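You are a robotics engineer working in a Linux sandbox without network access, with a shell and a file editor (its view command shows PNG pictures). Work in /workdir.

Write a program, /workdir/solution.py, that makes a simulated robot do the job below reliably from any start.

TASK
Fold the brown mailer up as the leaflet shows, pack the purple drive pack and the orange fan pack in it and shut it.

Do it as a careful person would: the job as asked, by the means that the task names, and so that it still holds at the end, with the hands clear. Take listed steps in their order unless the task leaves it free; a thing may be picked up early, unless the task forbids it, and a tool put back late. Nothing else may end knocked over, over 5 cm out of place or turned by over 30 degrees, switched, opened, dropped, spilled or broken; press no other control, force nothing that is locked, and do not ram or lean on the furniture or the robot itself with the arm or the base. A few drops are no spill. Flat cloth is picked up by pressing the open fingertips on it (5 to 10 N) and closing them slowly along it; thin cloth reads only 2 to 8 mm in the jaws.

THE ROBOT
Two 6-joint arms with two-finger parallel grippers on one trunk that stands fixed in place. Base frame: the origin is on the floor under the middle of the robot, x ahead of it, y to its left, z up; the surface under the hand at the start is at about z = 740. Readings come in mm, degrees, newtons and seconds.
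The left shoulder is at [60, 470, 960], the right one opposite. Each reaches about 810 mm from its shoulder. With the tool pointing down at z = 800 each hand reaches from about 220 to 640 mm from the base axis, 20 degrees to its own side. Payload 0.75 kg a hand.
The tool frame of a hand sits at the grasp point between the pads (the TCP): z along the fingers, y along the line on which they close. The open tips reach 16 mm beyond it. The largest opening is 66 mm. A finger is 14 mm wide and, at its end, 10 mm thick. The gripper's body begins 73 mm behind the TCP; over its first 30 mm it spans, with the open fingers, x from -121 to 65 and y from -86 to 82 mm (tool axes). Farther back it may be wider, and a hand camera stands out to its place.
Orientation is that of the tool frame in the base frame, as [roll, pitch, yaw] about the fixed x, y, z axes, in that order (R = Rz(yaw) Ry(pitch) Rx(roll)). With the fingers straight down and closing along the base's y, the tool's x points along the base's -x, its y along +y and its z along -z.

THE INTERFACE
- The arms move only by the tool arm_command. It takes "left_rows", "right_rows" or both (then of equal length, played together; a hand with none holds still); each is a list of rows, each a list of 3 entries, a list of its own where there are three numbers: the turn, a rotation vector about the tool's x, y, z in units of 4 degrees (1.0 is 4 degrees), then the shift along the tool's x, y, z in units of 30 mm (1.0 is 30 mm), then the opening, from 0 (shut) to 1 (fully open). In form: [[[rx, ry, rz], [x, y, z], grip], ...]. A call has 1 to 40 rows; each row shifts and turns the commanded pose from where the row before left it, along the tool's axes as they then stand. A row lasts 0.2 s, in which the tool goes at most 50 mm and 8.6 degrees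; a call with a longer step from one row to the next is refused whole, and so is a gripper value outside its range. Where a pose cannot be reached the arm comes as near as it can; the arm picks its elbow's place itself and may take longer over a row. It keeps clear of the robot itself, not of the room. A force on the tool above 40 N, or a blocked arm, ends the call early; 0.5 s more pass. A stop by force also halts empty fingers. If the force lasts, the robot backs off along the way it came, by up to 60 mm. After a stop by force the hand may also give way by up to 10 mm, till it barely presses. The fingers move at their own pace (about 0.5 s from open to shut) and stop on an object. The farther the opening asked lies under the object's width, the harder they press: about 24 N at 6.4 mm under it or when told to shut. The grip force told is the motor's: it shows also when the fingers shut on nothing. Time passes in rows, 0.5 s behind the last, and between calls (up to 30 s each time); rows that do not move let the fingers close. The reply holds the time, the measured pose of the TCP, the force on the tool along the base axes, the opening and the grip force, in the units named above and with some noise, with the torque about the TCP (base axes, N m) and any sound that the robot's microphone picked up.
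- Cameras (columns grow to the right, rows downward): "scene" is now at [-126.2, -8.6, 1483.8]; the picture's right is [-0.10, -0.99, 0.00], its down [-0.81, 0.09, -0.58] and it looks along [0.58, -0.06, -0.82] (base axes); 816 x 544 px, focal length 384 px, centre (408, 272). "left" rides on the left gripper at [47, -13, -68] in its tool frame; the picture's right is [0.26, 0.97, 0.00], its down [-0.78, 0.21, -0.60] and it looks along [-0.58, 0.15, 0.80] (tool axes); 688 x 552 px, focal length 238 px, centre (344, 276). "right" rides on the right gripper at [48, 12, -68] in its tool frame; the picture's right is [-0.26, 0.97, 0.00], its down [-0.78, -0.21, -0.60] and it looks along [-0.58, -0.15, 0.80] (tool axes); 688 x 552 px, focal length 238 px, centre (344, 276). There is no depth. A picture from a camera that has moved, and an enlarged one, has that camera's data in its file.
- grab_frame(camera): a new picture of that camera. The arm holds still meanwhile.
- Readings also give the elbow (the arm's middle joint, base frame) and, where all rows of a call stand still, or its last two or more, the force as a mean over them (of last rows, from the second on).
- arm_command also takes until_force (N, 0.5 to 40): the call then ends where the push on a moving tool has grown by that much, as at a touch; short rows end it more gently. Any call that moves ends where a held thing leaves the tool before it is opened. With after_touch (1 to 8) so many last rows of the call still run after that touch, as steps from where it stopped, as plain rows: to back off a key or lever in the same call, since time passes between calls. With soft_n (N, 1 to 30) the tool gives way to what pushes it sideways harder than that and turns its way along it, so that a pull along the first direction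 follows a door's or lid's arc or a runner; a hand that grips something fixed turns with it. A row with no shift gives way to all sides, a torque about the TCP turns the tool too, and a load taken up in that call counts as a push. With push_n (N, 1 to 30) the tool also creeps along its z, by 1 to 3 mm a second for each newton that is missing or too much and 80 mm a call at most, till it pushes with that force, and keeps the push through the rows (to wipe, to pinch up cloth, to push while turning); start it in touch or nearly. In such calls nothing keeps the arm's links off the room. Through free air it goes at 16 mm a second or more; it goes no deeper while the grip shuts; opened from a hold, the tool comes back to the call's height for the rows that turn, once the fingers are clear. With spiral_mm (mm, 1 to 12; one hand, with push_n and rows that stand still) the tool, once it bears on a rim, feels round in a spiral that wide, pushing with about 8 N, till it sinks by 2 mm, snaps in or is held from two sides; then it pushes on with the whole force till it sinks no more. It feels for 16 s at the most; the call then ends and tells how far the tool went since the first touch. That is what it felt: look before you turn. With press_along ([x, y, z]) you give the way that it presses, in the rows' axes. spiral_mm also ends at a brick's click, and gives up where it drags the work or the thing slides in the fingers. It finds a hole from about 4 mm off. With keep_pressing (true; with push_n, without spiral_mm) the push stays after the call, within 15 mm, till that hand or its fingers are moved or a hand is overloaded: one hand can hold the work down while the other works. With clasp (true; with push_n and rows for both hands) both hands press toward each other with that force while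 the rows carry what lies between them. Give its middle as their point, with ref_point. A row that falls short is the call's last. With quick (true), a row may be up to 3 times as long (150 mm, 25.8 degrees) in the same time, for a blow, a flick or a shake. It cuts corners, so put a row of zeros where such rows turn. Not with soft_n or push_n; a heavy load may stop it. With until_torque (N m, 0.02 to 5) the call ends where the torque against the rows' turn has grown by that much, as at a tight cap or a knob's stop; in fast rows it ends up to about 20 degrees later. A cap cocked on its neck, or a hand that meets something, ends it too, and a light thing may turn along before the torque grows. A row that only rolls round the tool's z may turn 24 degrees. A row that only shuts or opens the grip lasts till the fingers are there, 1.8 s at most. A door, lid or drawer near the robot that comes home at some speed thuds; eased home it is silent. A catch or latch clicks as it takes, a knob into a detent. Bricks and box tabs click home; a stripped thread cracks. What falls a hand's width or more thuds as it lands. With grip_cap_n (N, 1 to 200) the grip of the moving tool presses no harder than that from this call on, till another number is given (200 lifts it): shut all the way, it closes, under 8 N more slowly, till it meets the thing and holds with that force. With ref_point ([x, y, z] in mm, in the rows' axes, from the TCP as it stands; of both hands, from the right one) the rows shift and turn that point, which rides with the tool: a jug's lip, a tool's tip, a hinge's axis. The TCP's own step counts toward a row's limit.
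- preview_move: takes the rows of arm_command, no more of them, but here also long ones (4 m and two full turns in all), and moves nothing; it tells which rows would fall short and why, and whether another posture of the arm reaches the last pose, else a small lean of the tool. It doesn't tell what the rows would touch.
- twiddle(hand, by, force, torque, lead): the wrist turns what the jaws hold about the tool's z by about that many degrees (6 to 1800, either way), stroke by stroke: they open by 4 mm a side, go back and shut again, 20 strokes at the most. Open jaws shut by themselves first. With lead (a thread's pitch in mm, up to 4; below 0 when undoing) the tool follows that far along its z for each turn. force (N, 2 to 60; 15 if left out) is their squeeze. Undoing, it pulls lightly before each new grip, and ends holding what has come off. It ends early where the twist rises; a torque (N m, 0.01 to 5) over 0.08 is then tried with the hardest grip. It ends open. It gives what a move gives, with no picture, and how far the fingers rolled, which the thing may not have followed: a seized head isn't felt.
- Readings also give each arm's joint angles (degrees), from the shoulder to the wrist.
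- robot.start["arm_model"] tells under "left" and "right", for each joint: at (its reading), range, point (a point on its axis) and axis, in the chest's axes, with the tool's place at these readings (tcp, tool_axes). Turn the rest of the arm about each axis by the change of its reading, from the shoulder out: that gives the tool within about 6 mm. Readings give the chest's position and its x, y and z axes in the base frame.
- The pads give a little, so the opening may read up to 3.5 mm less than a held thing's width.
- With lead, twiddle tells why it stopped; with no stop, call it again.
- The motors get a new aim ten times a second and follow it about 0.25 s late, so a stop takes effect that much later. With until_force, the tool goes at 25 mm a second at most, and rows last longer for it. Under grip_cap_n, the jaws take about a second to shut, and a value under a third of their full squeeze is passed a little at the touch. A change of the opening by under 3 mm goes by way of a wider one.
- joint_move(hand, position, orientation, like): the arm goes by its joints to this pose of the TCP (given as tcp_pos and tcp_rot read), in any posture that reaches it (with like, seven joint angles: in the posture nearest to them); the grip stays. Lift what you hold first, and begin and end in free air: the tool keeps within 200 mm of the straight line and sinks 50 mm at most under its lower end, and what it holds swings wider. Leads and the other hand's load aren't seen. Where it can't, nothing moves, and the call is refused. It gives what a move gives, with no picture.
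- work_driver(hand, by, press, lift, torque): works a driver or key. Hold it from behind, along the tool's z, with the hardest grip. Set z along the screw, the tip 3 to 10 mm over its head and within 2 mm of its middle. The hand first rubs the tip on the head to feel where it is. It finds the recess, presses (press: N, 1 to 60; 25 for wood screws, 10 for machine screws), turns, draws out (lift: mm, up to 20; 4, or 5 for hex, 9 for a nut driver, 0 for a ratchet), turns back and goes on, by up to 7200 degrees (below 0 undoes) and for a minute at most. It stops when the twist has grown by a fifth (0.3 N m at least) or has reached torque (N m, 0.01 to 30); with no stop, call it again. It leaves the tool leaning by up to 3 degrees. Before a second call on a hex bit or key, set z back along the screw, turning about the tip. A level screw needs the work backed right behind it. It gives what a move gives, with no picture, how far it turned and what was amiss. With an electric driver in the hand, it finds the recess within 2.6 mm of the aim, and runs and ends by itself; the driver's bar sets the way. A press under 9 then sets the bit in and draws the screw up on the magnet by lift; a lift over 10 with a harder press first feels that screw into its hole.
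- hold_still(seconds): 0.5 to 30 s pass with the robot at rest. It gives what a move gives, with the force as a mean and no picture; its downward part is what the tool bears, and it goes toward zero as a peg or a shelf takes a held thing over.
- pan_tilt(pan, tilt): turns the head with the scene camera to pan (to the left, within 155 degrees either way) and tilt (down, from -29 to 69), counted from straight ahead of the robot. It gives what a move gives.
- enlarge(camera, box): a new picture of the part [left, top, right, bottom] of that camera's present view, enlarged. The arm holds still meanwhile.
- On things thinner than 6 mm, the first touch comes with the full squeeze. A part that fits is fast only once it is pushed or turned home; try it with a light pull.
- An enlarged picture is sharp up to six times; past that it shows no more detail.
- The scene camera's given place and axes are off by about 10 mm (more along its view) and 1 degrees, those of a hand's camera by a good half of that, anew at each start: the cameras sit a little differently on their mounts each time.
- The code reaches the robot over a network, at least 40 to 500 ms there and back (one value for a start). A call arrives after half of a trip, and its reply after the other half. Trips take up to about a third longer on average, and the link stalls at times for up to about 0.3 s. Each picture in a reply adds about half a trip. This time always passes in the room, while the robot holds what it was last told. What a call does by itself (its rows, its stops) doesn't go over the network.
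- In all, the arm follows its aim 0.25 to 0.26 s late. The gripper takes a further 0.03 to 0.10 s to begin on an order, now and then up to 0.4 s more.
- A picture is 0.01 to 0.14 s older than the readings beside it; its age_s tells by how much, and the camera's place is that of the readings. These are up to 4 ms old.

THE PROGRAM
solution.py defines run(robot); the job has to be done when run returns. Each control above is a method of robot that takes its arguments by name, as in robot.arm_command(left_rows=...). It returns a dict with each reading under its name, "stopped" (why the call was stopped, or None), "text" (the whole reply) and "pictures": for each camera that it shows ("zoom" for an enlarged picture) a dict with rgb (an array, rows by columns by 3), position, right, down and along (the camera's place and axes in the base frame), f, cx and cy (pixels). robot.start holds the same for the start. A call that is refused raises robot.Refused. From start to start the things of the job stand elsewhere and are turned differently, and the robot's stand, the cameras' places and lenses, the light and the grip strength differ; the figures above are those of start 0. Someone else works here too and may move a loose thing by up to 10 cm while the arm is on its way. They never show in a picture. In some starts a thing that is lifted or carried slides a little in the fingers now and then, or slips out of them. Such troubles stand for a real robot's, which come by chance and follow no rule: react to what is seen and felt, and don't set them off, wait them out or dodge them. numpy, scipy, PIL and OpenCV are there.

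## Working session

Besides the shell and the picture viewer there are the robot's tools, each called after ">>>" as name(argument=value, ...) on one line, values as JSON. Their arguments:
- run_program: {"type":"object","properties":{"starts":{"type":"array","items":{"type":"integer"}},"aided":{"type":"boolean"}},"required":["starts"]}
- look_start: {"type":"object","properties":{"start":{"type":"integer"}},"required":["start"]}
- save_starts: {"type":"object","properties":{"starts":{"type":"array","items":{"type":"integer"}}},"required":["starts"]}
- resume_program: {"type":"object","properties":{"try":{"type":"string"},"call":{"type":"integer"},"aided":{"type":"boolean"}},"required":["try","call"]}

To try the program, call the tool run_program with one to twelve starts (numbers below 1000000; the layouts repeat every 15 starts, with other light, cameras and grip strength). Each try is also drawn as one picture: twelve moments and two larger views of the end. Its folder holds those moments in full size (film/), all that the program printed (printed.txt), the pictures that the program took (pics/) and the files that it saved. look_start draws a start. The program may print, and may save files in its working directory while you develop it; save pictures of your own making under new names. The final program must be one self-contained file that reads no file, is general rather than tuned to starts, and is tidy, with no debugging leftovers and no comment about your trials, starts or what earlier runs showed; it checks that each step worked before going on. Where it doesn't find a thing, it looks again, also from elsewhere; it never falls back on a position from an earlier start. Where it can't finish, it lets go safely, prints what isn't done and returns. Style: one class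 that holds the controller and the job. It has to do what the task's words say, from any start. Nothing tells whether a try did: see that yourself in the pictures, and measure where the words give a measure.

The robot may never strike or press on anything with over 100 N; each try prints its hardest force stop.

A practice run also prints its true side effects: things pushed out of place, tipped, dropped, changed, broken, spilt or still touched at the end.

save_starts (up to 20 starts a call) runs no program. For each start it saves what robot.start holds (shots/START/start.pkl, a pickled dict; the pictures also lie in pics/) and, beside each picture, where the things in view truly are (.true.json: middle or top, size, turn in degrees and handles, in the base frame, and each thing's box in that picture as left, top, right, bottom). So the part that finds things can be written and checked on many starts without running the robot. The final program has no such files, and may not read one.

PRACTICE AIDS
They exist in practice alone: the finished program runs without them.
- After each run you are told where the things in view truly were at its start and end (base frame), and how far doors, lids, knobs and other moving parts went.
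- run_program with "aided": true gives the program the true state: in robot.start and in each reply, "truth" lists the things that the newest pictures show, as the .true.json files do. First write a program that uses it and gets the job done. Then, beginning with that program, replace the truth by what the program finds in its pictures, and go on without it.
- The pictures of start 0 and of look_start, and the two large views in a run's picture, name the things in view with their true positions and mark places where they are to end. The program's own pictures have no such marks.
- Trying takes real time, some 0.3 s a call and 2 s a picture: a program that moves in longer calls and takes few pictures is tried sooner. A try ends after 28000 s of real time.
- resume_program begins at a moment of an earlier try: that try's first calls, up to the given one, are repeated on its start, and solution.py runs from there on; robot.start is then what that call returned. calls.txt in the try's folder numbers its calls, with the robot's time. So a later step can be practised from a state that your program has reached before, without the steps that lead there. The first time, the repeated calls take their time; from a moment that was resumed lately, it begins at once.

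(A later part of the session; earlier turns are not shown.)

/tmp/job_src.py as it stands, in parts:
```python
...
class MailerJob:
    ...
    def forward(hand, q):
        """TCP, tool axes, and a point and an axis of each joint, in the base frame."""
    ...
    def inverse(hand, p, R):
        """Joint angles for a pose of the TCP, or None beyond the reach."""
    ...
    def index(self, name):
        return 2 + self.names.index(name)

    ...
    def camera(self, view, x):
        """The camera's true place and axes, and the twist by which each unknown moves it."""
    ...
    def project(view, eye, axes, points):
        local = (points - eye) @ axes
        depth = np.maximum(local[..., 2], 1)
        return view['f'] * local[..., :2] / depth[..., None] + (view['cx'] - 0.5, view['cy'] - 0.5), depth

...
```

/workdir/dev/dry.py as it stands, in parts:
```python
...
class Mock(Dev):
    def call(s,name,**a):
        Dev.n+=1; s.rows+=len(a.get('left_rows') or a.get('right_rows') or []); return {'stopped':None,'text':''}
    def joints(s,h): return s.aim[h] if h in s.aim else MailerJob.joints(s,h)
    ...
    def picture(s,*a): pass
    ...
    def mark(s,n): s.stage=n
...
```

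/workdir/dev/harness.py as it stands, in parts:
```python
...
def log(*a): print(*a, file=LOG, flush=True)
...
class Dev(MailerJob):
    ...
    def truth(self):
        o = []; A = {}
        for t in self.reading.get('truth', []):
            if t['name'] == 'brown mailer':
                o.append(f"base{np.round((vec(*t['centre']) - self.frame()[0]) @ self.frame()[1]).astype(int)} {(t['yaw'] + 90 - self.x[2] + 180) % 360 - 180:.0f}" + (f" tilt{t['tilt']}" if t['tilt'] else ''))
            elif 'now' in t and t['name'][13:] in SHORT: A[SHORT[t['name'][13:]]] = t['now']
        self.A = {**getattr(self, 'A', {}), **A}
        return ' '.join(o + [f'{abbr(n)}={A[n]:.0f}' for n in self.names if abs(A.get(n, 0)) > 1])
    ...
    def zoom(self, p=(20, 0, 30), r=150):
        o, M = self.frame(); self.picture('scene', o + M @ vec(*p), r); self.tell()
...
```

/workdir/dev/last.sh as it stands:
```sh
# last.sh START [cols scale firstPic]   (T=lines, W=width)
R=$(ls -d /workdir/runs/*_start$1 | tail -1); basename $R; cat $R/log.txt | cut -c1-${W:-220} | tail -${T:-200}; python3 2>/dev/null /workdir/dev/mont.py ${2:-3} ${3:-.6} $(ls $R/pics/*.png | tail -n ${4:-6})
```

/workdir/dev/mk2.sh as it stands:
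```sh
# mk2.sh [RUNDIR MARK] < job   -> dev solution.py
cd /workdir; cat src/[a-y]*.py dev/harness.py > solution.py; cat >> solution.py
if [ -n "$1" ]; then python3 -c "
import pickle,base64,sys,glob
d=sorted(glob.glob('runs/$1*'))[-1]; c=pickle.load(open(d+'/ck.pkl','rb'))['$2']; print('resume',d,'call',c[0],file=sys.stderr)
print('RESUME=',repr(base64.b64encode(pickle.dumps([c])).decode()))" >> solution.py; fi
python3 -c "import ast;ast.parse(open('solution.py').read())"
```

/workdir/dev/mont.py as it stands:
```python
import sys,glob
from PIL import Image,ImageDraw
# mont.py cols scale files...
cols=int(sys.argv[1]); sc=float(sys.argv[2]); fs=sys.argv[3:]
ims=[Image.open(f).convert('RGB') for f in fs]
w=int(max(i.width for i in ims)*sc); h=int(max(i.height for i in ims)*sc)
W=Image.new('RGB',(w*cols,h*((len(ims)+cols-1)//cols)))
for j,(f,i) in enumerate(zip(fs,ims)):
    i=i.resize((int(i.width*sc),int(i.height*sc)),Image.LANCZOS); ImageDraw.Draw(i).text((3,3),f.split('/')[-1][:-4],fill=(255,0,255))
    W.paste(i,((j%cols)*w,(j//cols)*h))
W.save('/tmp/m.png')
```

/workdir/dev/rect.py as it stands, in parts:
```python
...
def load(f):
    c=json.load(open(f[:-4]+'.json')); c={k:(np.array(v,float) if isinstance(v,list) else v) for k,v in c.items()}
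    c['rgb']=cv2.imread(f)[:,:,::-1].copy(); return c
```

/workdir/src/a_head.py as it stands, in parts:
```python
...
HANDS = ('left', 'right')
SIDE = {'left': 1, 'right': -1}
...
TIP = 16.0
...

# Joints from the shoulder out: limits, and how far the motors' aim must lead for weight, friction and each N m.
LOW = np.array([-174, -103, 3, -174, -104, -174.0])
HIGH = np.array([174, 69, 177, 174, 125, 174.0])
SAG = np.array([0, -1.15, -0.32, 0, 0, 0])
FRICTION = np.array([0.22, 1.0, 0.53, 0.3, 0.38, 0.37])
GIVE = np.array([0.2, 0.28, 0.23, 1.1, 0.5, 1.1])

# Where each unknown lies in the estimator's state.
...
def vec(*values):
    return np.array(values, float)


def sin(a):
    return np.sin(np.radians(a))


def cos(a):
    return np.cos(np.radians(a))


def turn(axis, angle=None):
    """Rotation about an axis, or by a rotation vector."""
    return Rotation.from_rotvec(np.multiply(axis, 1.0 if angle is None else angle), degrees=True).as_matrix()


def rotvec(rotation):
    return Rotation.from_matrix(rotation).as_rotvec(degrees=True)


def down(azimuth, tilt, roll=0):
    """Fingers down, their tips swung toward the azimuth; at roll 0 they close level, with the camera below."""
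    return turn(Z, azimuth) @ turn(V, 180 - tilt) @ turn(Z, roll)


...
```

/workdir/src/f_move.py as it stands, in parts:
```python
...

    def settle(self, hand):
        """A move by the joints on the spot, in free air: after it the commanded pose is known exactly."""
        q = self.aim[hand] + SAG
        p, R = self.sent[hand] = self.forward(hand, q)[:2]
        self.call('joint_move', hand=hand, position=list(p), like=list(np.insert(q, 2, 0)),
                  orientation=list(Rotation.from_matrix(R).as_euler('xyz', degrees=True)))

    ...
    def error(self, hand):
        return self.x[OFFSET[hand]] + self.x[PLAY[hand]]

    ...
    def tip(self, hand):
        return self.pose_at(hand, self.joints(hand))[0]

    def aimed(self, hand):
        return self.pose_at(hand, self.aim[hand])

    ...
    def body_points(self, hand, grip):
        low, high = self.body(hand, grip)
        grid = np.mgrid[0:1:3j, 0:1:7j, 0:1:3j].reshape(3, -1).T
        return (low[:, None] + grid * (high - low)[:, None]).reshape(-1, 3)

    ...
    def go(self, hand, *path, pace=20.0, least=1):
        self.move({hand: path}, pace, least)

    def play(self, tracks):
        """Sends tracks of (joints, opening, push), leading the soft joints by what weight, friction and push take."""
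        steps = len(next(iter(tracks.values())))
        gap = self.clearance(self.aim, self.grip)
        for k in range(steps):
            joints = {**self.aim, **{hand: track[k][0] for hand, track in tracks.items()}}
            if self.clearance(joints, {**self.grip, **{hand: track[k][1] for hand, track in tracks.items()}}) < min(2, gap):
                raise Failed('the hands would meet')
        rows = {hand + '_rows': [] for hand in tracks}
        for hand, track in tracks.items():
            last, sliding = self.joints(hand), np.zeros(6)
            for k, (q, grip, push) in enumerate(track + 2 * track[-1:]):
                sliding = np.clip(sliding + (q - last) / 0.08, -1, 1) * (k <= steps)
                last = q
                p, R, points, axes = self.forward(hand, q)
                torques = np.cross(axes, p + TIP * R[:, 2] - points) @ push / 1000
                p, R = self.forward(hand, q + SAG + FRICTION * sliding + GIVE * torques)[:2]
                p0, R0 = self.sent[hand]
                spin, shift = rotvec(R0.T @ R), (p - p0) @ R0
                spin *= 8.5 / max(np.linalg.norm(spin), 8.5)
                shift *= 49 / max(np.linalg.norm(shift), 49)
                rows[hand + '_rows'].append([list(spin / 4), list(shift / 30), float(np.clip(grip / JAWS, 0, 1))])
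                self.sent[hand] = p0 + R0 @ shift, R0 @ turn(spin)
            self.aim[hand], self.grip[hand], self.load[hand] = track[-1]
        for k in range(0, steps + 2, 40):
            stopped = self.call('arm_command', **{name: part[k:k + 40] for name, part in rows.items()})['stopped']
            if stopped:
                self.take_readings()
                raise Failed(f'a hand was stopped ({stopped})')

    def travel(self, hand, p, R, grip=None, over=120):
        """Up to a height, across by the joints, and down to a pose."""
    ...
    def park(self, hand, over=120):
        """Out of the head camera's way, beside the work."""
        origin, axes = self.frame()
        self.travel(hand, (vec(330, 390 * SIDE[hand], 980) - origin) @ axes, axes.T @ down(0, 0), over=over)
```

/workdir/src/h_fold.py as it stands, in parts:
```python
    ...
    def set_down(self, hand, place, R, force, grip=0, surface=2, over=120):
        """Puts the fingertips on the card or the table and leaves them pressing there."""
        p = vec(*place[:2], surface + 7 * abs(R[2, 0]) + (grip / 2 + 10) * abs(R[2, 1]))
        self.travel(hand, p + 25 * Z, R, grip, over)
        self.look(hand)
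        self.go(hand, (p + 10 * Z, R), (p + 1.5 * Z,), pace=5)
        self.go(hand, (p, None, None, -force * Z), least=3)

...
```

>>> run_program(starts=[10], aided=true)

```text
start 10: the program ran to its end; ended at 180 s after 67 calls; force stops 0; side effects: return box is still touched; picture: runs/024_start10/film.png
truly, at the start (base frame, mm): brown mailer middle [392.0, 6.0, 741.0], turned -96.0 degrees; purple drive pack middle [620.0, 278.0, 748.0], turned 66.0 degrees; brown mailer inside top [396.0, 6.0, 742.0], turned -96.0 degrees; orange fan pack middle [399.0, -386.0, 748.0], turned 79.0 degrees; brown mailer right front ear middle [306.0, -100.0, 741.0], turned to -0.0 degrees (shut 90.0, open 0.0); brown mailer right wall top middle [376.0, -147.0, 741.0], turned to -0.0 degrees (shut 90.0, open 0.0); brown mailer right inner wall middle [373.0, -177.0, 741.0], turned to -0.0 degrees (shut 90.0, open 0.0); brown mailer right outer wall middle [379.0, -117.0, 741.0], turned to -0.0 degrees (shut 90.0, open 0.0); brown mailer right back ear middle [455.0, -115.0, 741.0], turned to 0.0 degrees (shut 90.0, open 0.0); brown mailer front wall middle [316.0, 14.0, 741.0], turned to 0.0 degrees (shut 90.0, open 0.0); brown mailer back wall middle [468.0, -2.0, 741.0], turned to -0.0 degrees (shut 90.0, open 0.0); brown mailer right lid wing middle [533.0, -117.0, 741.0], turned to 0.0 degrees (shut 90.0, open 0.0); brown mailer lid middle [543.0, -10.0, 741.0], turned to -0.0 degrees (shut 90.0, open 0.0); brown mailer left front ear middle [330.0, 128.0, 741.0], turned to -0.0 degrees (shut 90.0, open 0.0); brown mailer left outer wall middle [405.0, 130.0, 741.0], turned to -0.0 degrees (shut 90.0, open 0.0); black adapter pack middle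 [603.0, -237.0, 748.0], turned -55.0 degrees
truly, at the end (base frame, mm): brown mailer middle [392.0, 7.0, 741.0], turned -96.0 degrees; purple drive pack middle [620.0, 278.0, 748.0], turned 66.0 degrees; brown mailer inside top [396.0, 6.0, 742.0], turned -96.0 degrees; orange fan pack middle [399.0, -386.0, 748.0], turned 79.0 degrees; brown mailer back wall middle [468.0, -1.0, 741.0], turned to 0.0 degrees (shut 90.0, open 0.0); brown mailer right front ear middle [306.0, -99.0, 741.0], turned to -0.0 degrees (shut 90.0, open 0.0); brown mailer right wall top middle [376.0, -147.0, 741.0], turned to -0.0 degrees (shut 90.0, open 0.0); brown mailer right inner wall middle [373.0, -176.0, 741.0], turned to -0.0 degrees (shut 90.0, open 0.0); brown mailer right outer wall middle [379.0, -116.0, 741.0], turned to 0.0 degrees (shut 90.0, open 0.0); brown mailer left back ear middle [478.0, 113.0, 741.0], turned to 0.0 degrees (shut 90.0, open 0.0); brown mailer lid middle [543.0, -9.0, 741.0], turned to -0.0 degrees (shut 90.0, open 0.0); brown mailer front wall middle [316.0, 15.0, 741.0], turned to -0.0 degrees (shut 90.0, open 0.0); brown mailer left outer wall middle [405.0, 130.0, 741.0], turned to 0.0 degrees (shut 90.0, open 0.0); brown mailer right back ear middle [454.0, -115.0, 741.0], turned to 0.0 degrees (shut 90.0, open 0.0); brown mailer left lid wing middle [555.0, 99.0, 741.0], turned to 0.0 degrees (shut 90.0, open 0.0); brown mailer left wall top middle [408.0, 160.0, 741.0], turned to -0.0 degrees (shut 90.0, open 0.0)
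truly, parts that move: brown mailer right front ear turns from 90 (shut) to 0 (open) degrees: -0 at the start, -0 to -0 on the way, -0 at the end; brown mailer right wall top turns from 90 (shut) to 0 (open) degrees: -0 at the start, -0 to -0 on the way, -0 at the end; brown mailer right inner wall turns from 90 (shut) to 0 (open) degrees: -0 at the start, -0 to -0 on the way, -0 at the end; brown mailer right outer wall turns from 90 (shut) to 0 (open) degrees: -0 at the start, -0 to -0 on the way, 0 at the end; brown mailer right back ear turns from 90 (shut) to 0 (open) degrees: 0 at the start, 0 to 0 on the way, 0 at the end; brown mailer front wall turns from 90 (shut) to 0 (open) degrees: 0 at the start, 0 to 0 on the way, -0 at the end; brown mailer back wall turns from 90 (shut) to 0 (open) degrees: -0 at the start, -0 to -0 on the way, 0 at the end; brown mailer right lid wing turns from 90 (shut) to 0 (open) degrees: 0 at the start, 0 to 0 on the way, -0 at the end
```

```bash
cd /workdir; T=32 bash dev/last.sh 10
```

```text
024_start10
#31 v12 scene 0.92 pose[392.   11.1  -5.9] d[-0. -0.  0.] | base[ 1 -5  1] -0 
== survey call 31 t=81
#34 v13 left 0.77 pose[391.8  11.3  -5.9] d[-0.1  0.2  0. ] | base[ 1 -5  1] -0 
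#35 l[38 -5  8] e[ 0.8  0.4 -0. ] F[-1  0  2] w0.0 | 
#36 l[38 -5  7] e[0.7 0.1 0.6] F[ 3 -2 17] w0.0 | 
#39 v14 right 0.83 pose[392.   11.2  -5.9] d[ 0.2 -0.1  0. ] | base[ 1 -5  1] -0 
#40 r[-115  -24    2] e[-0.6  0.3 -1.2] F[-1 -3  0] w0.0 | 
#41 r[-115  -24    1] e[-0.4 -0.1  0.4] F[1 0 5] w0.0 | 
#42 r[-109  -24    1] e[-2.5  0.7  0.3] F[-5  1  8] w0.0 | 
#43 r[-100  -24   32] e[ 7.1 -2.8 -3.5] F[2 4 0] w0.0 | 
#44 r[-84 -24  40] e[ 1.6 -3.  -4.9] F[1 3 0] w0.0 | 
#45 r[-55 -24  39] e[-0.2 -1.  -0.2] F[ 0 -2  0] w0.0 | 
   clearance 6.9 at 45
#46 r[-23 -24  22] e[-2.  -0.1  0.3] F[-4 -6  2] w0.0 | 
#48 r[-69 -24  36] e[-0.9 -3.  -6.7] F[ 0  2 -1] w0.0 | base[ 0 -4  1] -0
#49 | 
#50 | 
== front call 50 t=148
#54 | 
#55 r[ -45 -122   25] e[-0.6 -0.2 -0.2] F[-1  0  0] w0.0 | 
#56 | 
#57 r[ -55 -122   25] e[-0.4 -0.7 -0.3] F[-1  0 -1] w0.0 | 
#58 | 
#59 r[ -65 -118   25] e[ 0.3 -0.5 -0.6] F[ 1  1 -1] w0.0 | 
#60 | 
#61 r[ -72 -110   25] e[ 1.4 -0.7  0.1] F[ 0 -1 -1] w0.0 | 
#62 | 
#63 r[ -78 -100   25] e[0.1 1.2 0.7] F[1 3 0] w0.0 | 
#64 | 
#65 | 
#66 r[ -60 -150   25] e[-0.3 -0.5 -0.5] F[ 0 -1 -1] w0.0 | 
#67 | 
```

```bash
cd /workdir
bash dev/mk2.sh 024_start10 survey <<'E'
def near(j,h):
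    p,R=j.forward(h,j.joints(h)+j.error(h))[:2]; w=j.picture(h); px=j.project(w,*j.camera(w,j.x)[:2],p+16*R[:,2])[0]
    j.call('enlarge',camera=h,box=[int(px[0]-75),int(px[1]-70),int(px[0]+75),int(px[1]+50)])
def job(j):
    h='right'; s=-1
    j.set_down('left',(38,-5),down(-90,45),15); j.mark('held')
    for lean,F in((-6,5),(-6,10),(0,10)):
        log('--',lean,F)
        R=turn(V,-lean)@down(180,0)
        j.set_down(h,(-117,-24),R,4,surface=0,over=30)
        for u in(-114,-111,-108):
            j.go(h,((u,-24,j.aimed(h)[0][2]),None,None,(F if u==-108 else 3,0,-3)),pace=1.5)
        if F==5: near(j,h)
        j.picture('left')
        for z in(2,4,6,9,12):
            j.go(h,((-108,-24,z),None,None,(F,0,0)),pace=1.5)
            if F==5: near(j,h); j.picture('left')
        j.go(h,((-120,-24,12),None,None,(0,0,0)))
E
python3 dev/dry.py
```

```text
resume runs/024_start10 call 31
Traceback (most recent call last):
  File "/workdir/dev/dry.py", line 48, in <module>
    try: job(j); e=''
         ~~~^^^
  File "solution.py", line 783, in job
  File "solution.py", line 772, in near
  File "solution.py", line 231, in camera
TypeError: 'NoneType' object is not subscriptable
```

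>>> resume_program(try="024_start10", call=31, aided=true)

```text
start 10: the program ran to its end; ended at 164 s after 69 calls; force stops 0; side effects: return box is still touched; picture: runs/025_start10/film.png
truly, at the start (base frame, mm): brown mailer middle [392.0, 6.0, 741.0], turned -96.0 degrees; purple drive pack middle [620.0, 278.0, 748.0], turned 66.0 degrees; brown mailer inside top [396.0, 6.0, 742.0], turned -96.0 degrees; orange fan pack middle [399.0, -386.0, 748.0], turned 79.0 degrees; brown mailer right front ear middle [306.0, -100.0, 741.0], turned to -0.0 degrees (shut 90.0, open 0.0); brown mailer right wall top middle [376.0, -147.0, 741.0], turned to -0.0 degrees (shut 90.0, open 0.0); brown mailer right inner wall middle [373.0, -177.0, 741.0], turned to -0.0 degrees (shut 90.0, open 0.0); brown mailer right outer wall middle [379.0, -117.0, 741.0], turned to -0.0 degrees (shut 90.0, open 0.0); brown mailer right back ear middle [455.0, -115.0, 741.0], turned to 0.0 degrees (shut 90.0, open 0.0); brown mailer front wall middle [316.0, 14.0, 741.0], turned to 0.0 degrees (shut 90.0, open 0.0); brown mailer back wall middle [468.0, -2.0, 741.0], turned to -0.0 degrees (shut 90.0, open 0.0); brown mailer right lid wing middle [533.0, -117.0, 741.0], turned to 0.0 degrees (shut 90.0, open 0.0); brown mailer lid middle [543.0, -10.0, 741.0], turned to -0.0 degrees (shut 90.0, open 0.0); brown mailer left front ear middle [330.0, 128.0, 741.0], turned to -0.0 degrees (shut 90.0, open 0.0); brown mailer left outer wall middle [405.0, 130.0, 741.0], turned to -0.0 degrees (shut 90.0, open 0.0); black adapter pack middle [603.0, -237.0, 748.0], turned -55.0 degrees
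truly, at the end (base frame, mm): brown mailer middle [393.0, 7.0, 741.0], turned -96.0 degrees; purple drive pack middle [620.0, 278.0, 748.0], turned 66.0 degrees; brown mailer inside top [397.0, 7.0, 742.0], turned -96.0 degrees; brown mailer back wall middle [469.0, 0.0, 741.0], turned to 0.0 degrees (shut 90.0, open 0.0); brown mailer front wall middle [317.0, 15.0, 741.0], turned to -0.0 degrees (shut 90.0, open 0.0); brown mailer lid middle [544.0, -8.0, 741.0], turned to -0.0 degrees (shut 90.0, open 0.0); brown mailer left back ear middle [478.0, 113.0, 741.0], turned to 0.0 degrees (shut 90.0, open 0.0); brown mailer right front ear middle [307.0, -99.0, 741.0], turned to 0.0 degrees (shut 90.0, open 0.0); brown mailer left outer wall middle [405.0, 131.0, 741.0], turned to 0.0 degrees (shut 90.0, open 0.0); brown mailer right back ear middle [456.0, -114.0, 741.0], turned to 0.0 degrees (shut 90.0, open 0.0); brown mailer right outer wall middle [380.0, -116.0, 741.0], turned to 0.0 degrees (shut 90.0, open 0.0); brown mailer left lid wing middle [555.0, 100.0, 741.0], turned to -0.0 degrees (shut 90.0, open 0.0); brown mailer left wall top middle [408.0, 161.0, 741.0], turned to -0.0 degrees (shut 90.0, open 0.0); brown mailer left front ear middle [330.0, 128.0, 741.0], turned to 0.0 degrees (shut 90.0, open 0.0); brown mailer right lid wing middle [534.0, -116.0, 741.0], turned to -0.0 degrees (shut 90.0, open 0.0); brown mailer left inner wall middle [411.0, 190.0, 741.0], turned to -0.0 degrees (shut 90.0, open 0.0)
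truly, parts that move: brown mailer right front ear turns from 90 (shut) to 0 (open) degrees: -0 at the start, -0 to -0 on the way, 0 at the end; brown mailer right wall top turns from 90 (shut) to 0 (open) degrees: -0 at the start, -0 to -0 on the way, -0 at the end; brown mailer right inner wall turns from 90 (shut) to 0 (open) degrees: -0 at the start, -0 to -0 on the way, -0 at the end; brown mailer right outer wall turns from 90 (shut) to 0 (open) degrees: -0 at the start, -0 to -0 on the way, 0 at the end; brown mailer right back ear turns from 90 (shut) to 0 (open) degrees: 0 at the start, 0 to 0 on the way, 0 at the end; brown mailer front wall turns from 90 (shut) to 0 (open) degrees: 0 at the start, 0 to 0 on the way, -0 at the end; brown mailer back wall turns from 90 (shut) to 0 (open) degrees: -0 at the start, -0 to -0 on the way, 0 at the end; brown mailer right lid wing turns from 90 (shut) to 0 (open) degrees: 0 at the start, 0 to 0 on the way, -0 at the end
```

```bash
cd /workdir; ls runs | tail -2; T=60 bash dev/last.sh 10; R=$(ls -d runs/*_start10 | tail -1); python3 dev/mont.py 3 .7 $(ls $R/pics/*zoom*.png | tail -6)
```

```text
024_start10
025_start10
025_start10
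#34 v0 left 0.80 pose[391.8  11.4  -5.9] d[-0.2  0.3  0. ] | base[ 1 -5  1] -0 
#35 l[38 -5  8] e[ 0.7 -0.8 -0.4] F[-1 -2  3] w0.0 | base[ 2 -5  1] -0
#36 l[38 -5  7] e[ 0.4 -0.   0.8] F[ 2 -3 18] w0.0 | base[ 1 -5  1] -0
== held call 36 t=95
-- -6 5
#39 v1 right 0.81 pose[391.9  11.2  -5.9] d[ 0.1 -0.2  0. ] | base[ 1 -5  1] -0 
#40 r[-117  -24    2] e[-0.6 -1.3 -1. ] F[-1 -2  1] w0.0 | base[ 1 -4  1] -0
#41 r[-117  -24    1] e[ 0.9 -0.3  0.5] F[ 0  1 10] w0.0 | 
#42 r[-114  -24    1] e[-1.7 -0.1  0.6] F[-4  0 10] w0.0 | 
#43 r[-111  -24    1] e[-0.6 -0.2  0.7] F[-3  2  1] w0.0 | 
#44 r[-108  -24    1] e[-3.2  2.3  0.4] F[-6  2  5] w0.0 | 
#48 r[-108  -24    2] e[-3.2  2.  -0.9] F[-6  1  0] w0.0 | 
#52 r[-108  -24    4] e[-3.3 -1.9 -2.8] F[-8 -4  0] w0.0 | 
#56 r[-108  -24    6] e[ 9.1 -2.8 -2.3] F[1 2 0] w0.0 | 
#60 r[-108  -24    9] e[ 5.  -4.1 -5.9] F[ 1  3 -1] w0.0 | 
#64 r[-108  -24   12] e[ 6.4 -2.3 -4.8] F[ 2  4 -1] w0.0 | 
#68 r[-120  -24   12] e[-1.9 -2.5 -7.7] F[ 1  2 -1] w0.0 | 
-- -6 10
#72 v2 right 0.80 pose[392.   11.1  -5.9] d[ 0.1 -0.1  0. ] | base[ 0 -4  1] -0 
#73 r[-117  -24    2] e[-0.6 -2.4 -1.3] F[-1 -3  0] w0.0 | 
#74 r[-117  -24    1] e[-0.1 -0.   0.1] F[-1  0  8] w0.0 | 
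#75 r[-114  -24    1] e[-2.1  0.1 -0.1] F[-4 -2  6] w0.0 | 
#76 r[-111  -24    1] e[-2.3  0.5  0.2] F[-4 -2  4] w0.0 | 
#77 r[-108  -24    1] e[-3.3  0.7  0.2] F[-10  -2   3] w0.0 | 
#79 r[-108  -24    2] e[-3.   0.8 -1. ] F[-8  1  0] w0.0 | base[ 1 -4  1] -0
#80 r[-108  -24    4] e[17.  -2.6  0.1] F[ 2  4 -1] w0.0 | 
#81 r[-108  -24    6] e[12.8 -4.7 -2.9] F[-1 -1 -1] w0.0 | 
#82 r[-108  -24    9] e[12.5 -6.3 -4.9] F[-1  0 -1] w0.0 | 
#83 r[-108  -24   12] e[12.8 -5.2 -4.2] F[ 0  2 -1] w0.0 | 
#84 r[-120  -24   12] e[-1.3 -2.6 -5.6] F[ 0 -2  0] w0.0 | 
-- 0 10
#88 v3 right 0.83 pose[392.   11.2  -5.9] d[0.1 0.1 0. ] | base[ 1 -4  1] -0 
#89 r[-117  -24    1] e[ 0.1 -2.  -1.2] F[-1 -3  0] w0.0 | 
   !! 90 right hand out of reach, approached as far as the arm can: row 3 (row 3: the arm would meet the robot's body; short by 3.0 mm and 0.0 degrees)
#90 r[-117  -24    0] e[ 0.1 -0.4  0.3] F[ -2 -11   9] w0.0 | 
   !! 91 right hand out of reach, approached as far as the arm can: row 1 (row 1: the arm would meet the robot's body; short by 9.0 mm and 1.0 degrees)
#91 r[-114  -24    0] e[-2.8 -0.3  0.3] F[-2 -9  9] w0.0 | 
   !! 92 right hand out of reach, approached as far as the arm can: row 1 (row 1: the arm would meet the robot's body; short by 8.0 mm and 1.0 degrees)
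#92 r[-111  -24    0] e[-5.8 -0.1  0.3] F[-2 -9  8] w0.0 | 
   !! 93 right hand out of reach, approached as far as the arm can: row 1 (row 1: the arm would meet the robot's body; short by 11.0 mm and 1.0 degrees)
#93 r[-108  -24    0] e[-8.9  0.   0.3] F[-3 -9  8] w0.0 | 
   !! 95 right hand out of reach, approached as far as the arm can: row 1 (row 1: the arm would meet the robot's body; short by 4.0 mm and 1.0 degrees)
#95 r[-108  -24    2] e[-8.9  0.1 -1.7] F[-2 -9  8] w0.0 | 
   !! 96 right hand out of reach, approached as far as the arm can: row 1 (row 1: the arm would meet the robot's body; short by 7.0 mm and 1.0 degrees)
#96 r[-108  -24    4] e[-9.   0.1 -3.5] F[-2 -9  8] w0.0 | 
#97 r[-108  -24    6] e[-8.2  2.5 -5.4] F[ 1 -2  6] w0.0 | 
#98 r[-108  -24    9] e[-8.4  2.  -8.6] F[2 3 7] w0.0 | 
#99 r[-108  -24   12] e[ -9.1   0.7 -11.5] F[0 0 0] w0.0 | 
#100 r[-120  -24   12] e[-26.9   2.3 -13.3] F[0 1 1] w0.0 | 
```

```bash
cd /workdir
python3 - <<'E'
p='/workdir/src/f_move.py'; s=open(p).read()
s=s.replace('''            last, sliding = self.joints(hand), np.zeros(6)
            for k, (q, grip, push) in enumerate(track + 2 * track[-1:]):
                sliding = np.clip(sliding + (q - last) / 0.08, -1, 1) * (k <= steps)
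                last = q
''','''            trailing = self.joints(hand)
            for k, (q, grip, push) in enumerate(track + 3 * track[-1:]):
                sliding = np.clip((q - trailing) / 0.02, -1, 1) * (k < steps + 2)
                trailing = trailing + 0.4 * (q - trailing)
''').replace("range(0, steps + 2, 40)","range(0, steps + 3, 40)")
open(p,'w').write(s)
E
bash dev/mk2.sh 025_start10 held <<'E'
def job(j):
    h='right'; j.zoom((-40,0,0),150)
    for name,R0,lead,g in (('y',down(90,0),10,0),('x-',down(0,0),7,0),('y30',down(90,30),10,0),('pad',down(90,0),-10,20)):
      for lean,F in ((-6,6),(0,6),(6,6)) if name!='pad' else ():
        R=turn(V,-lean)@R0; z=7*abs(R[2,0])+10*abs(R[2,1]); u=-104.3-lead; v=-30
        j.verbose=False
        j.travel(h,(u-4,v,14),R,0,over=14); j.go(h,((u-4,v,z+1.5),),pace=5); j.go(h,((u-4,v,z),None,None,(0,0,-4)),least=3)
        j.go(h,((u+1,v,z),None,None,(F,0,-3)),pace=1.5); a=j.tip(h)-(u,v,z); f=j.reading[h+'_contact_force']
        j.go(h,((u+1,v,z+4),None,None,(F,0,2)),((u+2,v,z+11),),pace=4); j.truth(); b=j.tip(h)-(u,v,z); A=j.A['front']
        j.call('hold_still',seconds=2); j.truth()
        log(name,lean,F,'at',a,f,'up',b,'angle',A,j.A['front'])
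        j.go(h,((u-5,v,14),None,None,(0,0,0))); log('     e',j.tip(h)-(u-5,v,14))
E
python3 dev/dry.py
```

```text
[392.  11.  -6.] 80s  :r platform -15 [782]; :r wrist -3 [777]; :hands -9 [777]resume runs/025_start10 call 36
```

>>> resume_program(try="025_start10", call=36, aided=true)

```text
start 10: the program ran to its end; ended at 142 s after 24 calls; force stops 0; side effects: return box is still touched; picture: runs/026_start10/film.png
truly, at the start (base frame, mm): brown mailer middle [392.0, 6.0, 741.0], turned -96.0 degrees; purple drive pack middle [620.0, 278.0, 748.0], turned 66.0 degrees; brown mailer inside top [396.0, 6.0, 742.0], turned -96.0 degrees; orange fan pack middle [399.0, -386.0, 748.0], turned 79.0 degrees; brown mailer right front ear middle [306.0, -100.0, 741.0], turned to -0.0 degrees (shut 90.0, open 0.0); brown mailer right wall top middle [376.0, -147.0, 741.0], turned to -0.0 degrees (shut 90.0, open 0.0); brown mailer right inner wall middle [373.0, -177.0, 741.0], turned to -0.0 degrees (shut 90.0, open 0.0); brown mailer right outer wall middle [379.0, -117.0, 741.0], turned to -0.0 degrees (shut 90.0, open 0.0); brown mailer right back ear middle [455.0, -115.0, 741.0], turned to 0.0 degrees (shut 90.0, open 0.0); brown mailer front wall middle [316.0, 14.0, 741.0], turned to 0.0 degrees (shut 90.0, open 0.0); brown mailer back wall middle [468.0, -2.0, 741.0], turned to -0.0 degrees (shut 90.0, open 0.0); brown mailer right lid wing middle [533.0, -117.0, 741.0], turned to 0.0 degrees (shut 90.0, open 0.0); brown mailer lid middle [543.0, -10.0, 741.0], turned to -0.0 degrees (shut 90.0, open 0.0); brown mailer left front ear middle [330.0, 128.0, 741.0], turned to -0.0 degrees (shut 90.0, open 0.0); brown mailer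 left outer wall middle [405.0, 130.0, 741.0], turned to -0.0 degrees (shut 90.0, open 0.0); black adapter pack middle [603.0, -237.0, 748.0], turned -55.0 degrees
truly, at the end (base frame, mm): brown mailer middle [393.0, 7.0, 741.0], turned -96.0 degrees; purple drive pack middle [620.0, 278.0, 748.0], turned 66.0 degrees; brown mailer inside top [397.0, 6.0, 742.0], turned -96.0 degrees; brown mailer back wall middle [469.0, -1.0, 741.0], turned to 0.0 degrees (shut 90.0, open 0.0); brown mailer front wall middle [317.0, 14.0, 741.0], turned to -0.0 degrees (shut 90.0, open 0.0); brown mailer right front ear middle [306.0, -99.0, 741.0], turned to 0.0 degrees (shut 90.0, open 0.0); brown mailer lid middle [544.0, -9.0, 741.0], turned to -0.0 degrees (shut 90.0, open 0.0); brown mailer left back ear middle [479.0, 113.0, 741.0], turned to 0.0 degrees (shut 90.0, open 0.0); brown mailer left outer wall middle [405.0, 130.0, 741.0], turned to 0.0 degrees (shut 90.0, open 0.0); brown mailer right back ear middle [455.0, -115.0, 741.0], turned to 0.0 degrees (shut 90.0, open 0.0); brown mailer right outer wall middle [380.0, -117.0, 741.0], turned to 0.0 degrees (shut 90.0, open 0.0); brown mailer left wall top middle [409.0, 160.0, 741.0], turned to -0.0 degrees (shut 90.0, open 0.0); brown mailer left lid wing middle [556.0, 98.0, 741.0], turned to -0.0 degrees (shut 90.0, open 0.0); brown mailer left front ear middle [330.0, 128.0, 741.0], turned to -0.0 degrees (shut 90.0, open 0.0); brown mailer right lid wing middle [533.0, -117.0, 741.0], turned to -0.0 degrees (shut 90.0, open 0.0); brown mailer right wall top middle [377.0, -147.0, 741.0], turned to -0.0 degrees (shut 90.0, open 0.0)
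truly, parts that move: brown mailer right front ear turns from 90 (shut) to 0 (open) degrees: -0 at the start, -0 to -0 on the way, 0 at the end; brown mailer right wall top turns from 90 (shut) to 0 (open) degrees: -0 at the start, -0 to -0 on the way, -0 at the end; brown mailer right inner wall turns from 90 (shut) to 0 (open) degrees: -0 at the start, -0 to -0 on the way, -0 at the end; brown mailer right outer wall turns from 90 (shut) to 0 (open) degrees: -0 at the start, -0 to -0 on the way, 0 at the end; brown mailer right back ear turns from 90 (shut) to 0 (open) degrees: 0 at the start, 0 to 0 on the way, 0 at the end; brown mailer front wall turns from 90 (shut) to 0 (open) degrees: 0 at the start, 0 to 9.7 on the way, -0 at the end; brown mailer back wall turns from 90 (shut) to 0 (open) degrees: -0 at the start, -0 to 0.1 on the way, 0 at the end; brown mailer right lid wing turns from 90 (shut) to 0 (open) degrees: 0 at the start, 0 to 0 on the way, -0 at the end
FAILED the hands would meet
```

```bash
cd /workdir; T=60 bash dev/last.sh 10
```

```text
026_start10
#37 | base[ 2 -5  1] -0
y -6 6 at [0.7 0.6 0.3] [-3.8, 1.8, 3.4] up [ 1.5 -0.6  9.4] angle 8.4 8.6
     e [-0.5 -2.1 -5.1]
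y 0 6 at [ 0.9 -0.3  0.4] [-4.1, 0.4, 4.1] up [ 2.  -0.2  9.5] angle 9.7 9.7
     e [-2.1 -2.2 -5.5]
y 6 6 at [ 0.4 -0.3 -0. ] [-3.5, 0.5, 2.7] up [11.8 -0.5 11.7] angle -0.0 -0.0
     e [-1.6 -1.7 -4.1]
   clearance 7.3 at 59
   clearance 4.4 at 59
   clearance 0.5 at 59
FAILED the hands would meet
#60 | base[ 2 -4  1] -0
```

```bash
cd /workdir
bash dev/mk2.sh <<'E'
def job(j):
    for h in HANDS: j.park(h); j.settle(h)
    j.x[:3]=350,0,0; j.verbose=False
    rng=np.random.default_rng(0); D=[]
    G=globals(); F0=FRICTION.copy()
    for h,s in SIDE.items():
        for base,R in((vec(-70,20*s,90),down(-90*s,0)),(vec(20,30*s,90),down(-90*s,40)),(vec(20,190*s,90),down(0,10))):
            G['FRICTION']=F0; j.travel(h,base,R,0); G['FRICTION']=F0*0
            for k in range(14):
                q0=j.joints(h); j.go(h,(base+rng.uniform(-30,30,3),turn(rng.uniform(-7,7,3))@R),pace=8); q1=j.joints(h)
                if k%4==0: j.call('hold_still',seconds=5)
                D.append((h,q0,j.aim[h],j.inverse(h,*j.sent[h]),q1,j.joints(h)))
        G['FRICTION']=F0; j.park(h)
    pickle.dump(D,open('d.pkl','wb'))
E
python3 dev/dry.py 350,0,0
```

```text
(350.0, 0.0, 0.0) 202s  
```

>>> run_program(starts=[10,23], aided=true)

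```text
start 10: the program ran to its end; ended at 412 s after 132 calls; force stops 0; side effects: none; picture: runs/027_start10/film.png
truly, at the start (base frame, mm): brown mailer middle [392.0, 6.0, 741.0], turned -96.0 degrees; purple drive pack middle [620.0, 278.0, 748.0], turned 66.0 degrees; brown mailer inside top [396.0, 6.0, 742.0], turned -96.0 degrees; orange fan pack middle [399.0, -386.0, 748.0], turned 79.0 degrees; brown mailer right front ear middle [306.0, -100.0, 741.0], turned to -0.0 degrees (shut 90.0, open 0.0); brown mailer right wall top middle [376.0, -147.0, 741.0], turned to -0.0 degrees (shut 90.0, open 0.0); brown mailer right inner wall middle [373.0, -177.0, 741.0], turned to -0.0 degrees (shut 90.0, open 0.0); brown mailer right outer wall middle [379.0, -117.0, 741.0], turned to -0.0 degrees (shut 90.0, open 0.0); brown mailer right back ear middle [455.0, -115.0, 741.0], turned to 0.0 degrees (shut 90.0, open 0.0); brown mailer front wall middle [316.0, 14.0, 741.0], turned to 0.0 degrees (shut 90.0, open 0.0); brown mailer back wall middle [468.0, -2.0, 741.0], turned to -0.0 degrees (shut 90.0, open 0.0); brown mailer right lid wing middle [533.0, -117.0, 741.0], turned to 0.0 degrees (shut 90.0, open 0.0); brown mailer lid middle [543.0, -10.0, 741.0], turned to -0.0 degrees (shut 90.0, open 0.0); brown mailer left front ear middle [330.0, 128.0, 741.0], turned to -0.0 degrees (shut 90.0, open 0.0); brown mailer left outer wall middle [405.0, 130.0, 741.0], turned to -0.0 degrees (shut 90.0, open 0.0); black adapter pack middle [603.0, -237.0, 748.0], turned -55.0 degrees
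truly, at the end (base frame, mm): brown mailer middle [392.0, 6.0, 741.0], turned -96.0 degrees; purple drive pack middle [620.0, 278.0, 748.0], turned 66.0 degrees; brown mailer inside top [396.0, 6.0, 742.0], turned -96.0 degrees; orange fan pack middle [399.0, -386.0, 748.0], turned 79.0 degrees; thumb nut middle [436.0, -477.0, 766.0], turned -90.0 degrees; thumb nut middle [436.0, -513.0, 766.0], turned -90.0 degrees; thumb nut middle [436.0, -549.0, 766.0], turned -90.0 degrees; green memory pack middle [445.0, 276.0, 748.0], turned -12.0 degrees; thumb nut middle [436.0, -585.0, 766.0], turned -90.0 degrees; blue processor pack middle [524.0, -362.0, 748.0], turned -96.0 degrees; brown mailer right inner wall middle [373.0, -177.0, 741.0], turned to -0.0 degrees (shut 90.0, open 0.0); brown mailer left inner wall middle [411.0, 189.0, 741.0], turned to -0.0 degrees (shut 90.0, open 0.0); brown mailer left wall top middle [408.0, 160.0, 741.0], turned to -0.0 degrees (shut 90.0, open 0.0); brown mailer right wall top middle [376.0, -147.0, 741.0], turned to -0.0 degrees (shut 90.0, open 0.0); new processor middle [436.0, -642.0, 758.0], turned -87.0 degrees; brown mailer left front ear middle [330.0, 128.0, 741.0], turned to -0.0 degrees (shut 90.0, open 0.0)
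truly, parts that move: brown mailer right front ear turns from 90 (shut) to 0 (open) degrees: -0 at the start, -0 to -0 on the way, -0 at the end; brown mailer right wall top turns from 90 (shut) to 0 (open) degrees: -0 at the start, -0 to -0 on the way, -0 at the end; brown mailer right inner wall turns from 90 (shut) to 0 (open) degrees: -0 at the start, -0 to -0 on the way, -0 at the end; brown mailer right outer wall turns from 90 (shut) to 0 (open) degrees: -0 at the start, -0 to -0 on the way, -0 at the end; brown mailer right back ear turns from 90 (shut) to 0 (open) degrees: 0 at the start, 0 to 0 on the way, 0 at the end; brown mailer front wall turns from 90 (shut) to 0 (open) degrees: 0 at the start, 0 to 0 on the way, 0 at the end; brown mailer back wall turns from 90 (shut) to 0 (open) degrees: -0 at the start, -0 to -0 on the way, -0 at the end; brown mailer right lid wing turns from 90 (shut) to 0 (open) degrees: 0 at the start, 0 to 0 on the way, 0 at the end

start 23: the program ran to its end; ended at 425 s after 132 calls; force stops 0; side effects: none; picture: runs/027_start23/film.png
truly, at the start (base frame, mm): brown mailer middle [330.0, -57.0, 741.0], turned -92.0 degrees; purple drive pack middle [498.0, 160.0, 748.0], turned 42.0 degrees; brown mailer inside top [334.0, -57.0, 742.0], turned -92.0 degrees; orange fan pack middle [293.0, -331.0, 748.0], turned 34.0 degrees; brown mailer left outer wall middle [335.0, 67.0, 741.0], turned to -0.0 degrees (shut 90.0, open 0.0); brown mailer left wall top middle [336.0, 97.0, 741.0], turned to -0.0 degrees (shut 90.0, open 0.0); brown mailer left inner wall middle [337.0, 127.0, 741.0], turned to -0.0 degrees (shut 90.0, open 0.0); brown mailer left back ear middle [409.0, 54.0, 741.0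], turned to 0.0 degrees (shut 90.0, open 0.0); brown mailer left front ear middle [260.0, 60.0, 741.0], turned to -0.0 degrees (shut 90.0, open 0.0); brown mailer left lid wing middle [487.0, 45.0, 741.0], turned to 0.0 degrees (shut 90.0, open 0.0); brown mailer back wall middle [407.0, -60.0, 741.0], turned to -0.0 degrees (shut 90.0, open 0.0); brown mailer front wall middle [254.0, -54.0, 741.0], turned to 0.0 degrees (shut 90.0, open 0.0); green memory pack middle [352.0, 250.0, 748.0], turned 5.0 degrees; brown mailer lid middle [482.0, -63.0, 741.0], turned to -0.0 degrees (shut 90.0, open 0.0); black adapter pack middle [422.0, -272.0, 748.0], turned -108.0 degrees; brown mailer right inner wall middle [324.0, -241.0, 741.0], turned to -0.0 degrees (shut 90.0, open 0.0)
truly, at the end (base frame, mm): brown mailer middle [330.0, -57.0, 741.0], turned -92.0 degrees; purple drive pack middle [498.0, 160.0, 748.0], turned 42.0 degrees; brown mailer inside top [334.0, -57.0, 742.0], turned -92.0 degrees; orange fan pack middle [293.0, -331.0, 748.0], turned 34.0 degrees; blue processor pack middle [379.0, -420.0, 748.0], turned -99.0 degrees; thumb nut middle [386.0, -527.0, 766.0], turned -90.0 degrees; green memory pack middle [352.0, 250.0, 748.0], turned 5.0 degrees; thumb nut middle [386.0, -563.0, 766.0], turned -90.0 degrees; black adapter pack middle [422.0, -272.0, 748.0], turned -108.0 degrees; brown mailer right inner wall middle [324.0, -241.0, 741.0], turned to -0.0 degrees (shut 90.0, open 0.0); thumb nut middle [386.0, -599.0, 766.0], turned -90.0 degrees; brown mailer right wall top middle [325.0, -211.0, 741.0], turned to -0.0 degrees (shut 90.0, open 0.0); white fan plug middle [478.0, -540.0, 758.0], turned -90.0 degrees; brown mailer right outer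 wall middle [326.0, -181.0, 741.0], turned to -0.0 degrees (shut 90.0, open 0.0); thumb nut middle [386.0, -635.0, 766.0], turned -90.0 degrees; brown mailer right back ear middle [401.0, -174.0, 741.0], turned to 0.0 degrees (shut 90.0, open 0.0)
truly, parts that move: brown mailer left outer wall turns from 90 (shut) to 0 (open) degrees: -0 at the start, -0 to -0 on the way, -0 at the end; brown mailer left wall top turns from 90 (shut) to 0 (open) degrees: -0 at the start, -0 to -0 on the way, -0 at the end; brown mailer left inner wall turns from 90 (shut) to 0 (open) degrees: -0 at the start, -0 to -0 on the way, -0 at the end; brown mailer left back ear turns from 90 (shut) to 0 (open) degrees: 0 at the start, 0 to 0 on the way, 0 at the end; brown mailer left front ear turns from 90 (shut) to 0 (open) degrees: -0 at the start, -0 to -0 on the way, -0 at the end; brown mailer left lid wing turns from 90 (shut) to 0 (open) degrees: 0 at the start, 0 to 0 on the way, 0 at the end; brown mailer back wall turns from 90 (shut) to 0 (open) degrees: -0 at the start, -0 to -0 on the way, -0 at the end; brown mailer front wall turns from 90 (shut) to 0 (open) degrees: 0 at the start, 0 to 0 on the way, 0 at the end
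```

```bash
cd /workdir; cat > dev/t6.py <<'E'
import pickle,glob,numpy as np
np.set_printoptions(precision=2,suppress=True,linewidth=200)
for f in sorted(glob.glob('/workdir/runs/027*/d.pkl')):
    D=pickle.load(open(f,'rb'))
    for b in range(6):
        d=D[b*14:b*14+14]; q0,qa,qc,q1,q2=[np.array([x[k] for x in d]) for k in range(1,6)]
        lead=qc-q1; mv=q1-q0
        up=np.array([lead[mv[:,k]>.3,k].mean() for k in range(6)]); dn=np.array([lead[mv[:,k]<-.3,k].mean() for k in range(6)])
        sd=np.array([np.r_[lead[mv[:,k]>.3,k]-up[k],lead[mv[:,k]<-.3,k]-dn[k]].std() for k in range(6)])
        print(f[-17:-6],d[0][0][0],q1.mean(0).round().astype(int),'sag',(up+dn)/2,'fr',(up-dn)/2,'sd',sd,'creep',((q2-q1)*np.sign(mv))[::4].mean(0))
E
python3 dev/t6.py
```

```text
027_start10 l [ 63  37  76   1  68 -27] sag [-0.05 -1.45 -0.25  0.09 -0.09 -0.13] fr [0.17 1.03 0.36 0.14 0.21 0.13] sd [0.07 0.1  0.18 0.1  0.19 0.13] creep [0.06 0.08 0.13 0.07 0.01 0.05]
027_start10 l [ 43  31 100  57  34 -91] sag [ 0.02 -1.28 -0.45  0.13  0.04 -0.05] fr [0.18 1.06 0.41 0.09 0.23 0.08] sd [0.08 0.08 0.15 0.22 0.2  0.25] creep [ 0.02  0.11  0.11 -0.02 -0.   -0.01]
027_start10 l [ 46  19 107 -11  49  53] sag [-0.07 -1.12 -0.34 -0.07 -0.15 -0.13] fr [0.16 0.95 0.37 0.15 0.22 0.16] sd [0.06 0.11 0.26 0.17 0.28 0.16] creep [0.06 0.1  0.19 0.02 0.09 0.06]
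027_start10 r [ 63  39  73   1  69 -27] sag [-0.02 -1.47 -0.36  0.04  0.04 -0.05] fr [0.18 1.13 0.41 0.17 0.29 0.27] sd [0.06 0.08 0.16 0.1  0.18 0.18] creep [ 0.06  0.14  0.2   0.01  0.06 -0.03]
027_start10 r [ 44  31  99  57  34 -91] sag [-0.04 -1.28 -0.37  0.21  0.15 -0.02] fr [0.16 0.97 0.37 0.12 0.21 0.32] sd [0.07 0.22 0.1  0.31 0.19 0.35] creep [0.06 0.08 0.15 0.07 0.08 0.09]
027_start10 r [ 47  20 106 -10  49  54] sag [ 0.03 -1.16 -0.41 -0.1   0.08 -0.05] fr [0.16 0.93 0.4  0.22 0.25 0.15] sd [0.07 0.1  0.12 0.19 0.15 0.28] creep [ 0.05  0.05  0.2   0.02  0.11 -0.03]
027_start23 l [ 63  37  76   1  67 -27] sag [-0.04 -1.47 -0.35  0.12  0.01 -0.17] fr [0.18 1.19 0.45 0.18 0.32 0.15] sd [0.07 0.18 0.26 0.17 0.25 0.1 ] creep [ 0.08  0.08  0.12  0.02 -0.   -0.  ]
027_start23 l [ 43  31 100  57  34 -91] sag [ 0.02 -1.34 -0.4   0.07  0.05  0.04] fr [0.19 1.18 0.35 0.19 0.23 0.23] sd [0.08 0.12 0.19 0.28 0.17 0.29] creep [0.04 0.13 0.16 0.04 0.05 0.04]
027_start23 l [ 46  19 107 -11  49  53] sag [-0.05 -1.05 -0.39 -0.09 -0.2  -0.17] fr [0.14 1.   0.34 0.09 0.29 0.18] sd [0.05 0.17 0.21 0.19 0.22 0.18] creep [0.07 0.21 0.34 0.07 0.3  0.09]
027_start23 r [ 63  39  73   1  69 -28] sag [-0.   -1.45 -0.38  0.    0.02 -0.  ] fr [0.15 1.1  0.37 0.17 0.22 0.1 ] sd [0.07 0.12 0.25 0.11 0.14 0.13] creep [0.03 0.14 0.2  0.02 0.08 0.03]
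027_start23 r [ 44  31  99  57  34 -90] sag [-0.   -1.29 -0.36  0.4   0.07 -0.24] fr [0.13 0.93 0.41 0.22 0.19 0.2 ] sd [0.08 0.25 0.23 0.37 0.23 0.44] creep [0.05 0.06 0.16 0.07 0.07 0.07]
027_start23 r [ 47  20 106 -10  48  54] sag [ 0.03 -1.09 -0.49  0.01  0.06 -0.04] fr [0.13 0.89 0.42 0.17 0.15 0.1 ] sd [0.09 0.07 0.09 0.2  0.18 0.22] creep [0.03 0.07 0.15 0.02 0.01 0.  ]
```

```bash
cd /workdir; python3 - <<'E'
p='/workdir/src/a_head.py'; s=open(p).read()
a=s.index("# Joints from"); b=s.index("GIVE =")
s=s[:a]+'''# Joints from the shoulder out: limits, and how far the motors' aim must lead for weight, friction and each N m.
# The second rows count for each metre that the wrist stands out from the shoulder.
LOW = np.array([-174, -103, 3, -174, -104, -174.0])
HIGH = np.array([174, 69, 177, 174, 125, 174.0])
SAG = np.array([[0, 0, -0.38, 0, 0, 0], [0, -2.9, 0, 0, 0, 0]])
FRICTION = np.array([[0.18, 0.47, 0.45, 0.2, 0.28, 0.22], [0, 1.3, 0, 0, 0, 0]])
'''+s[b:]
open(p,'w').write(s)
p='/workdir/src/f_move.py'; s=open(p).read()
s=s.replace("q = self.aim[hand] + SAG\n","q = self.led(hand, self.aim[hand], 0, np.zeros(3))\n")
s=s.replace('''                p, R, points, axes = self.forward(hand, q)
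                torques = np.cross(axes, p + TIP * R[:, 2] - points) @ push / 1000
                p, R = self.forward(hand, q + SAG + FRICTION * sliding + GIVE * torques)[:2]
''','''                p, R = self.forward(hand, self.led(hand, q, sliding, push))[:2]
''')
s=s.replace('''    def settle(self, hand):''','''    def led(self, hand, q, sliding, push):
        """Where the motors must aim to bring the soft joints to q against weight, friction and a push."""
        p, R, points, axes = self.forward(hand, q)
        stretch = vec(1, np.linalg.norm((points[4] - points[0])[:2]) / 1000)
        torques = np.cross(axes, p + TIP * R[:, 2] - points) @ push / 1000
        return q + stretch @ SAG + stretch @ FRICTION * sliding + GIVE * torques

    def settle(self, hand):''').replace('''"""Sends tracks of (joints, opening, push), leading the soft joints by what weight, friction and push take."""''','''"""Sends tracks of (joints, opening, push)."""''')
open(p,'w').write(s)
E
bash dev/mk2.sh 025_start10 held <<'E'
def job(j):
    h='right'; j.zoom((-40,0,0),150)
    for name,R0,lead,g,leans in (('y',down(90,0),10,0,(-15,-25,-32)),('x+',down(-180,0),7,0,(-20,)),):
      for lean in leans:
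        F=6; R=turn(V,-lean)@R0; z=7*abs(R[2,0])+10*abs(R[2,1]); u=-104.3-lead*cos(lean)-2*sin(-lean); v=-50
        j.verbose=False
        j.travel(h,(u-4,v,18),R,0,over=18); j.go(h,((u-4,v,z+1.5),),pace=5); j.go(h,((u-4,v,z),None,None,(0,0,-4)),least=3)
        j.go(h,((u+1,v,z),None,None,(F,0,-3)),pace=1.5); a=j.tip(h)-(u,v,z); f=j.reading[h+'_contact_force']
        j.go(h,((u+1,v,z+4),None,None,(F,0,2)),((u+2,v,z+11),),pace=4); j.truth(); b=j.tip(h)-(u,v,z); A=j.A['front']
        log(name,lean,F,'at',a,f,'up',b,'angle',A,j.truth())
        j.go(h,((u-5,v,18),None,None,(0,0,0))); log('     e',j.tip(h)-(u-5,v,18))
    j.travel(h,(-60,-100,130),down(90,0),0); j.park('left')
    if 'DRY' in globals(): return
    def ok(p,R):
        p=vec(*p)-16*R[:,2]; p0,R0=j.sent[h]
        r=j.robot.preview_move(right_rows=[[list(rotvec(R0.T@R)/4),list((p-p0)@R0/30),0]]); return 'body' not in r['text'],r['text']
    def bis(f,lo,hi):
        for k in range(6):
            m=(lo+hi)/2
            if f(m)[0]: hi=m
            else: lo=m
        return hi
    for name,R in (('y0',down(90,0)),('y-15',turn(V,15)@down(90,0)),('y-25',turn(V,25)@down(90,0)),('cube',down(0,0)),('D405',down(180,0))):
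        j.travel(h,(-60,-100,130),R,0)
        x=bis(lambda x:ok((x,-50,740),R),190,330); z=bis(lambda z:ok((215,-50,z),R),730,860)
        g=lambda p:(lambda X:np.linalg.norm(np.maximum(0,np.c_[X[:,0]-180,X[:,2]-833]),axis=1).min())(j.body_points(h,0)@R.T+vec(*p)-16*R[:,2])
        log(name,'min x',x,'gap',g((x,-50,740)),'min z at 215',z-740,'gap',g((215,-50,z)))
E
python3 dev/dry.py
```

```text
[392.  11.  -6.] 52s  :hands -10 [783]resume runs/025_start10 call 36
```

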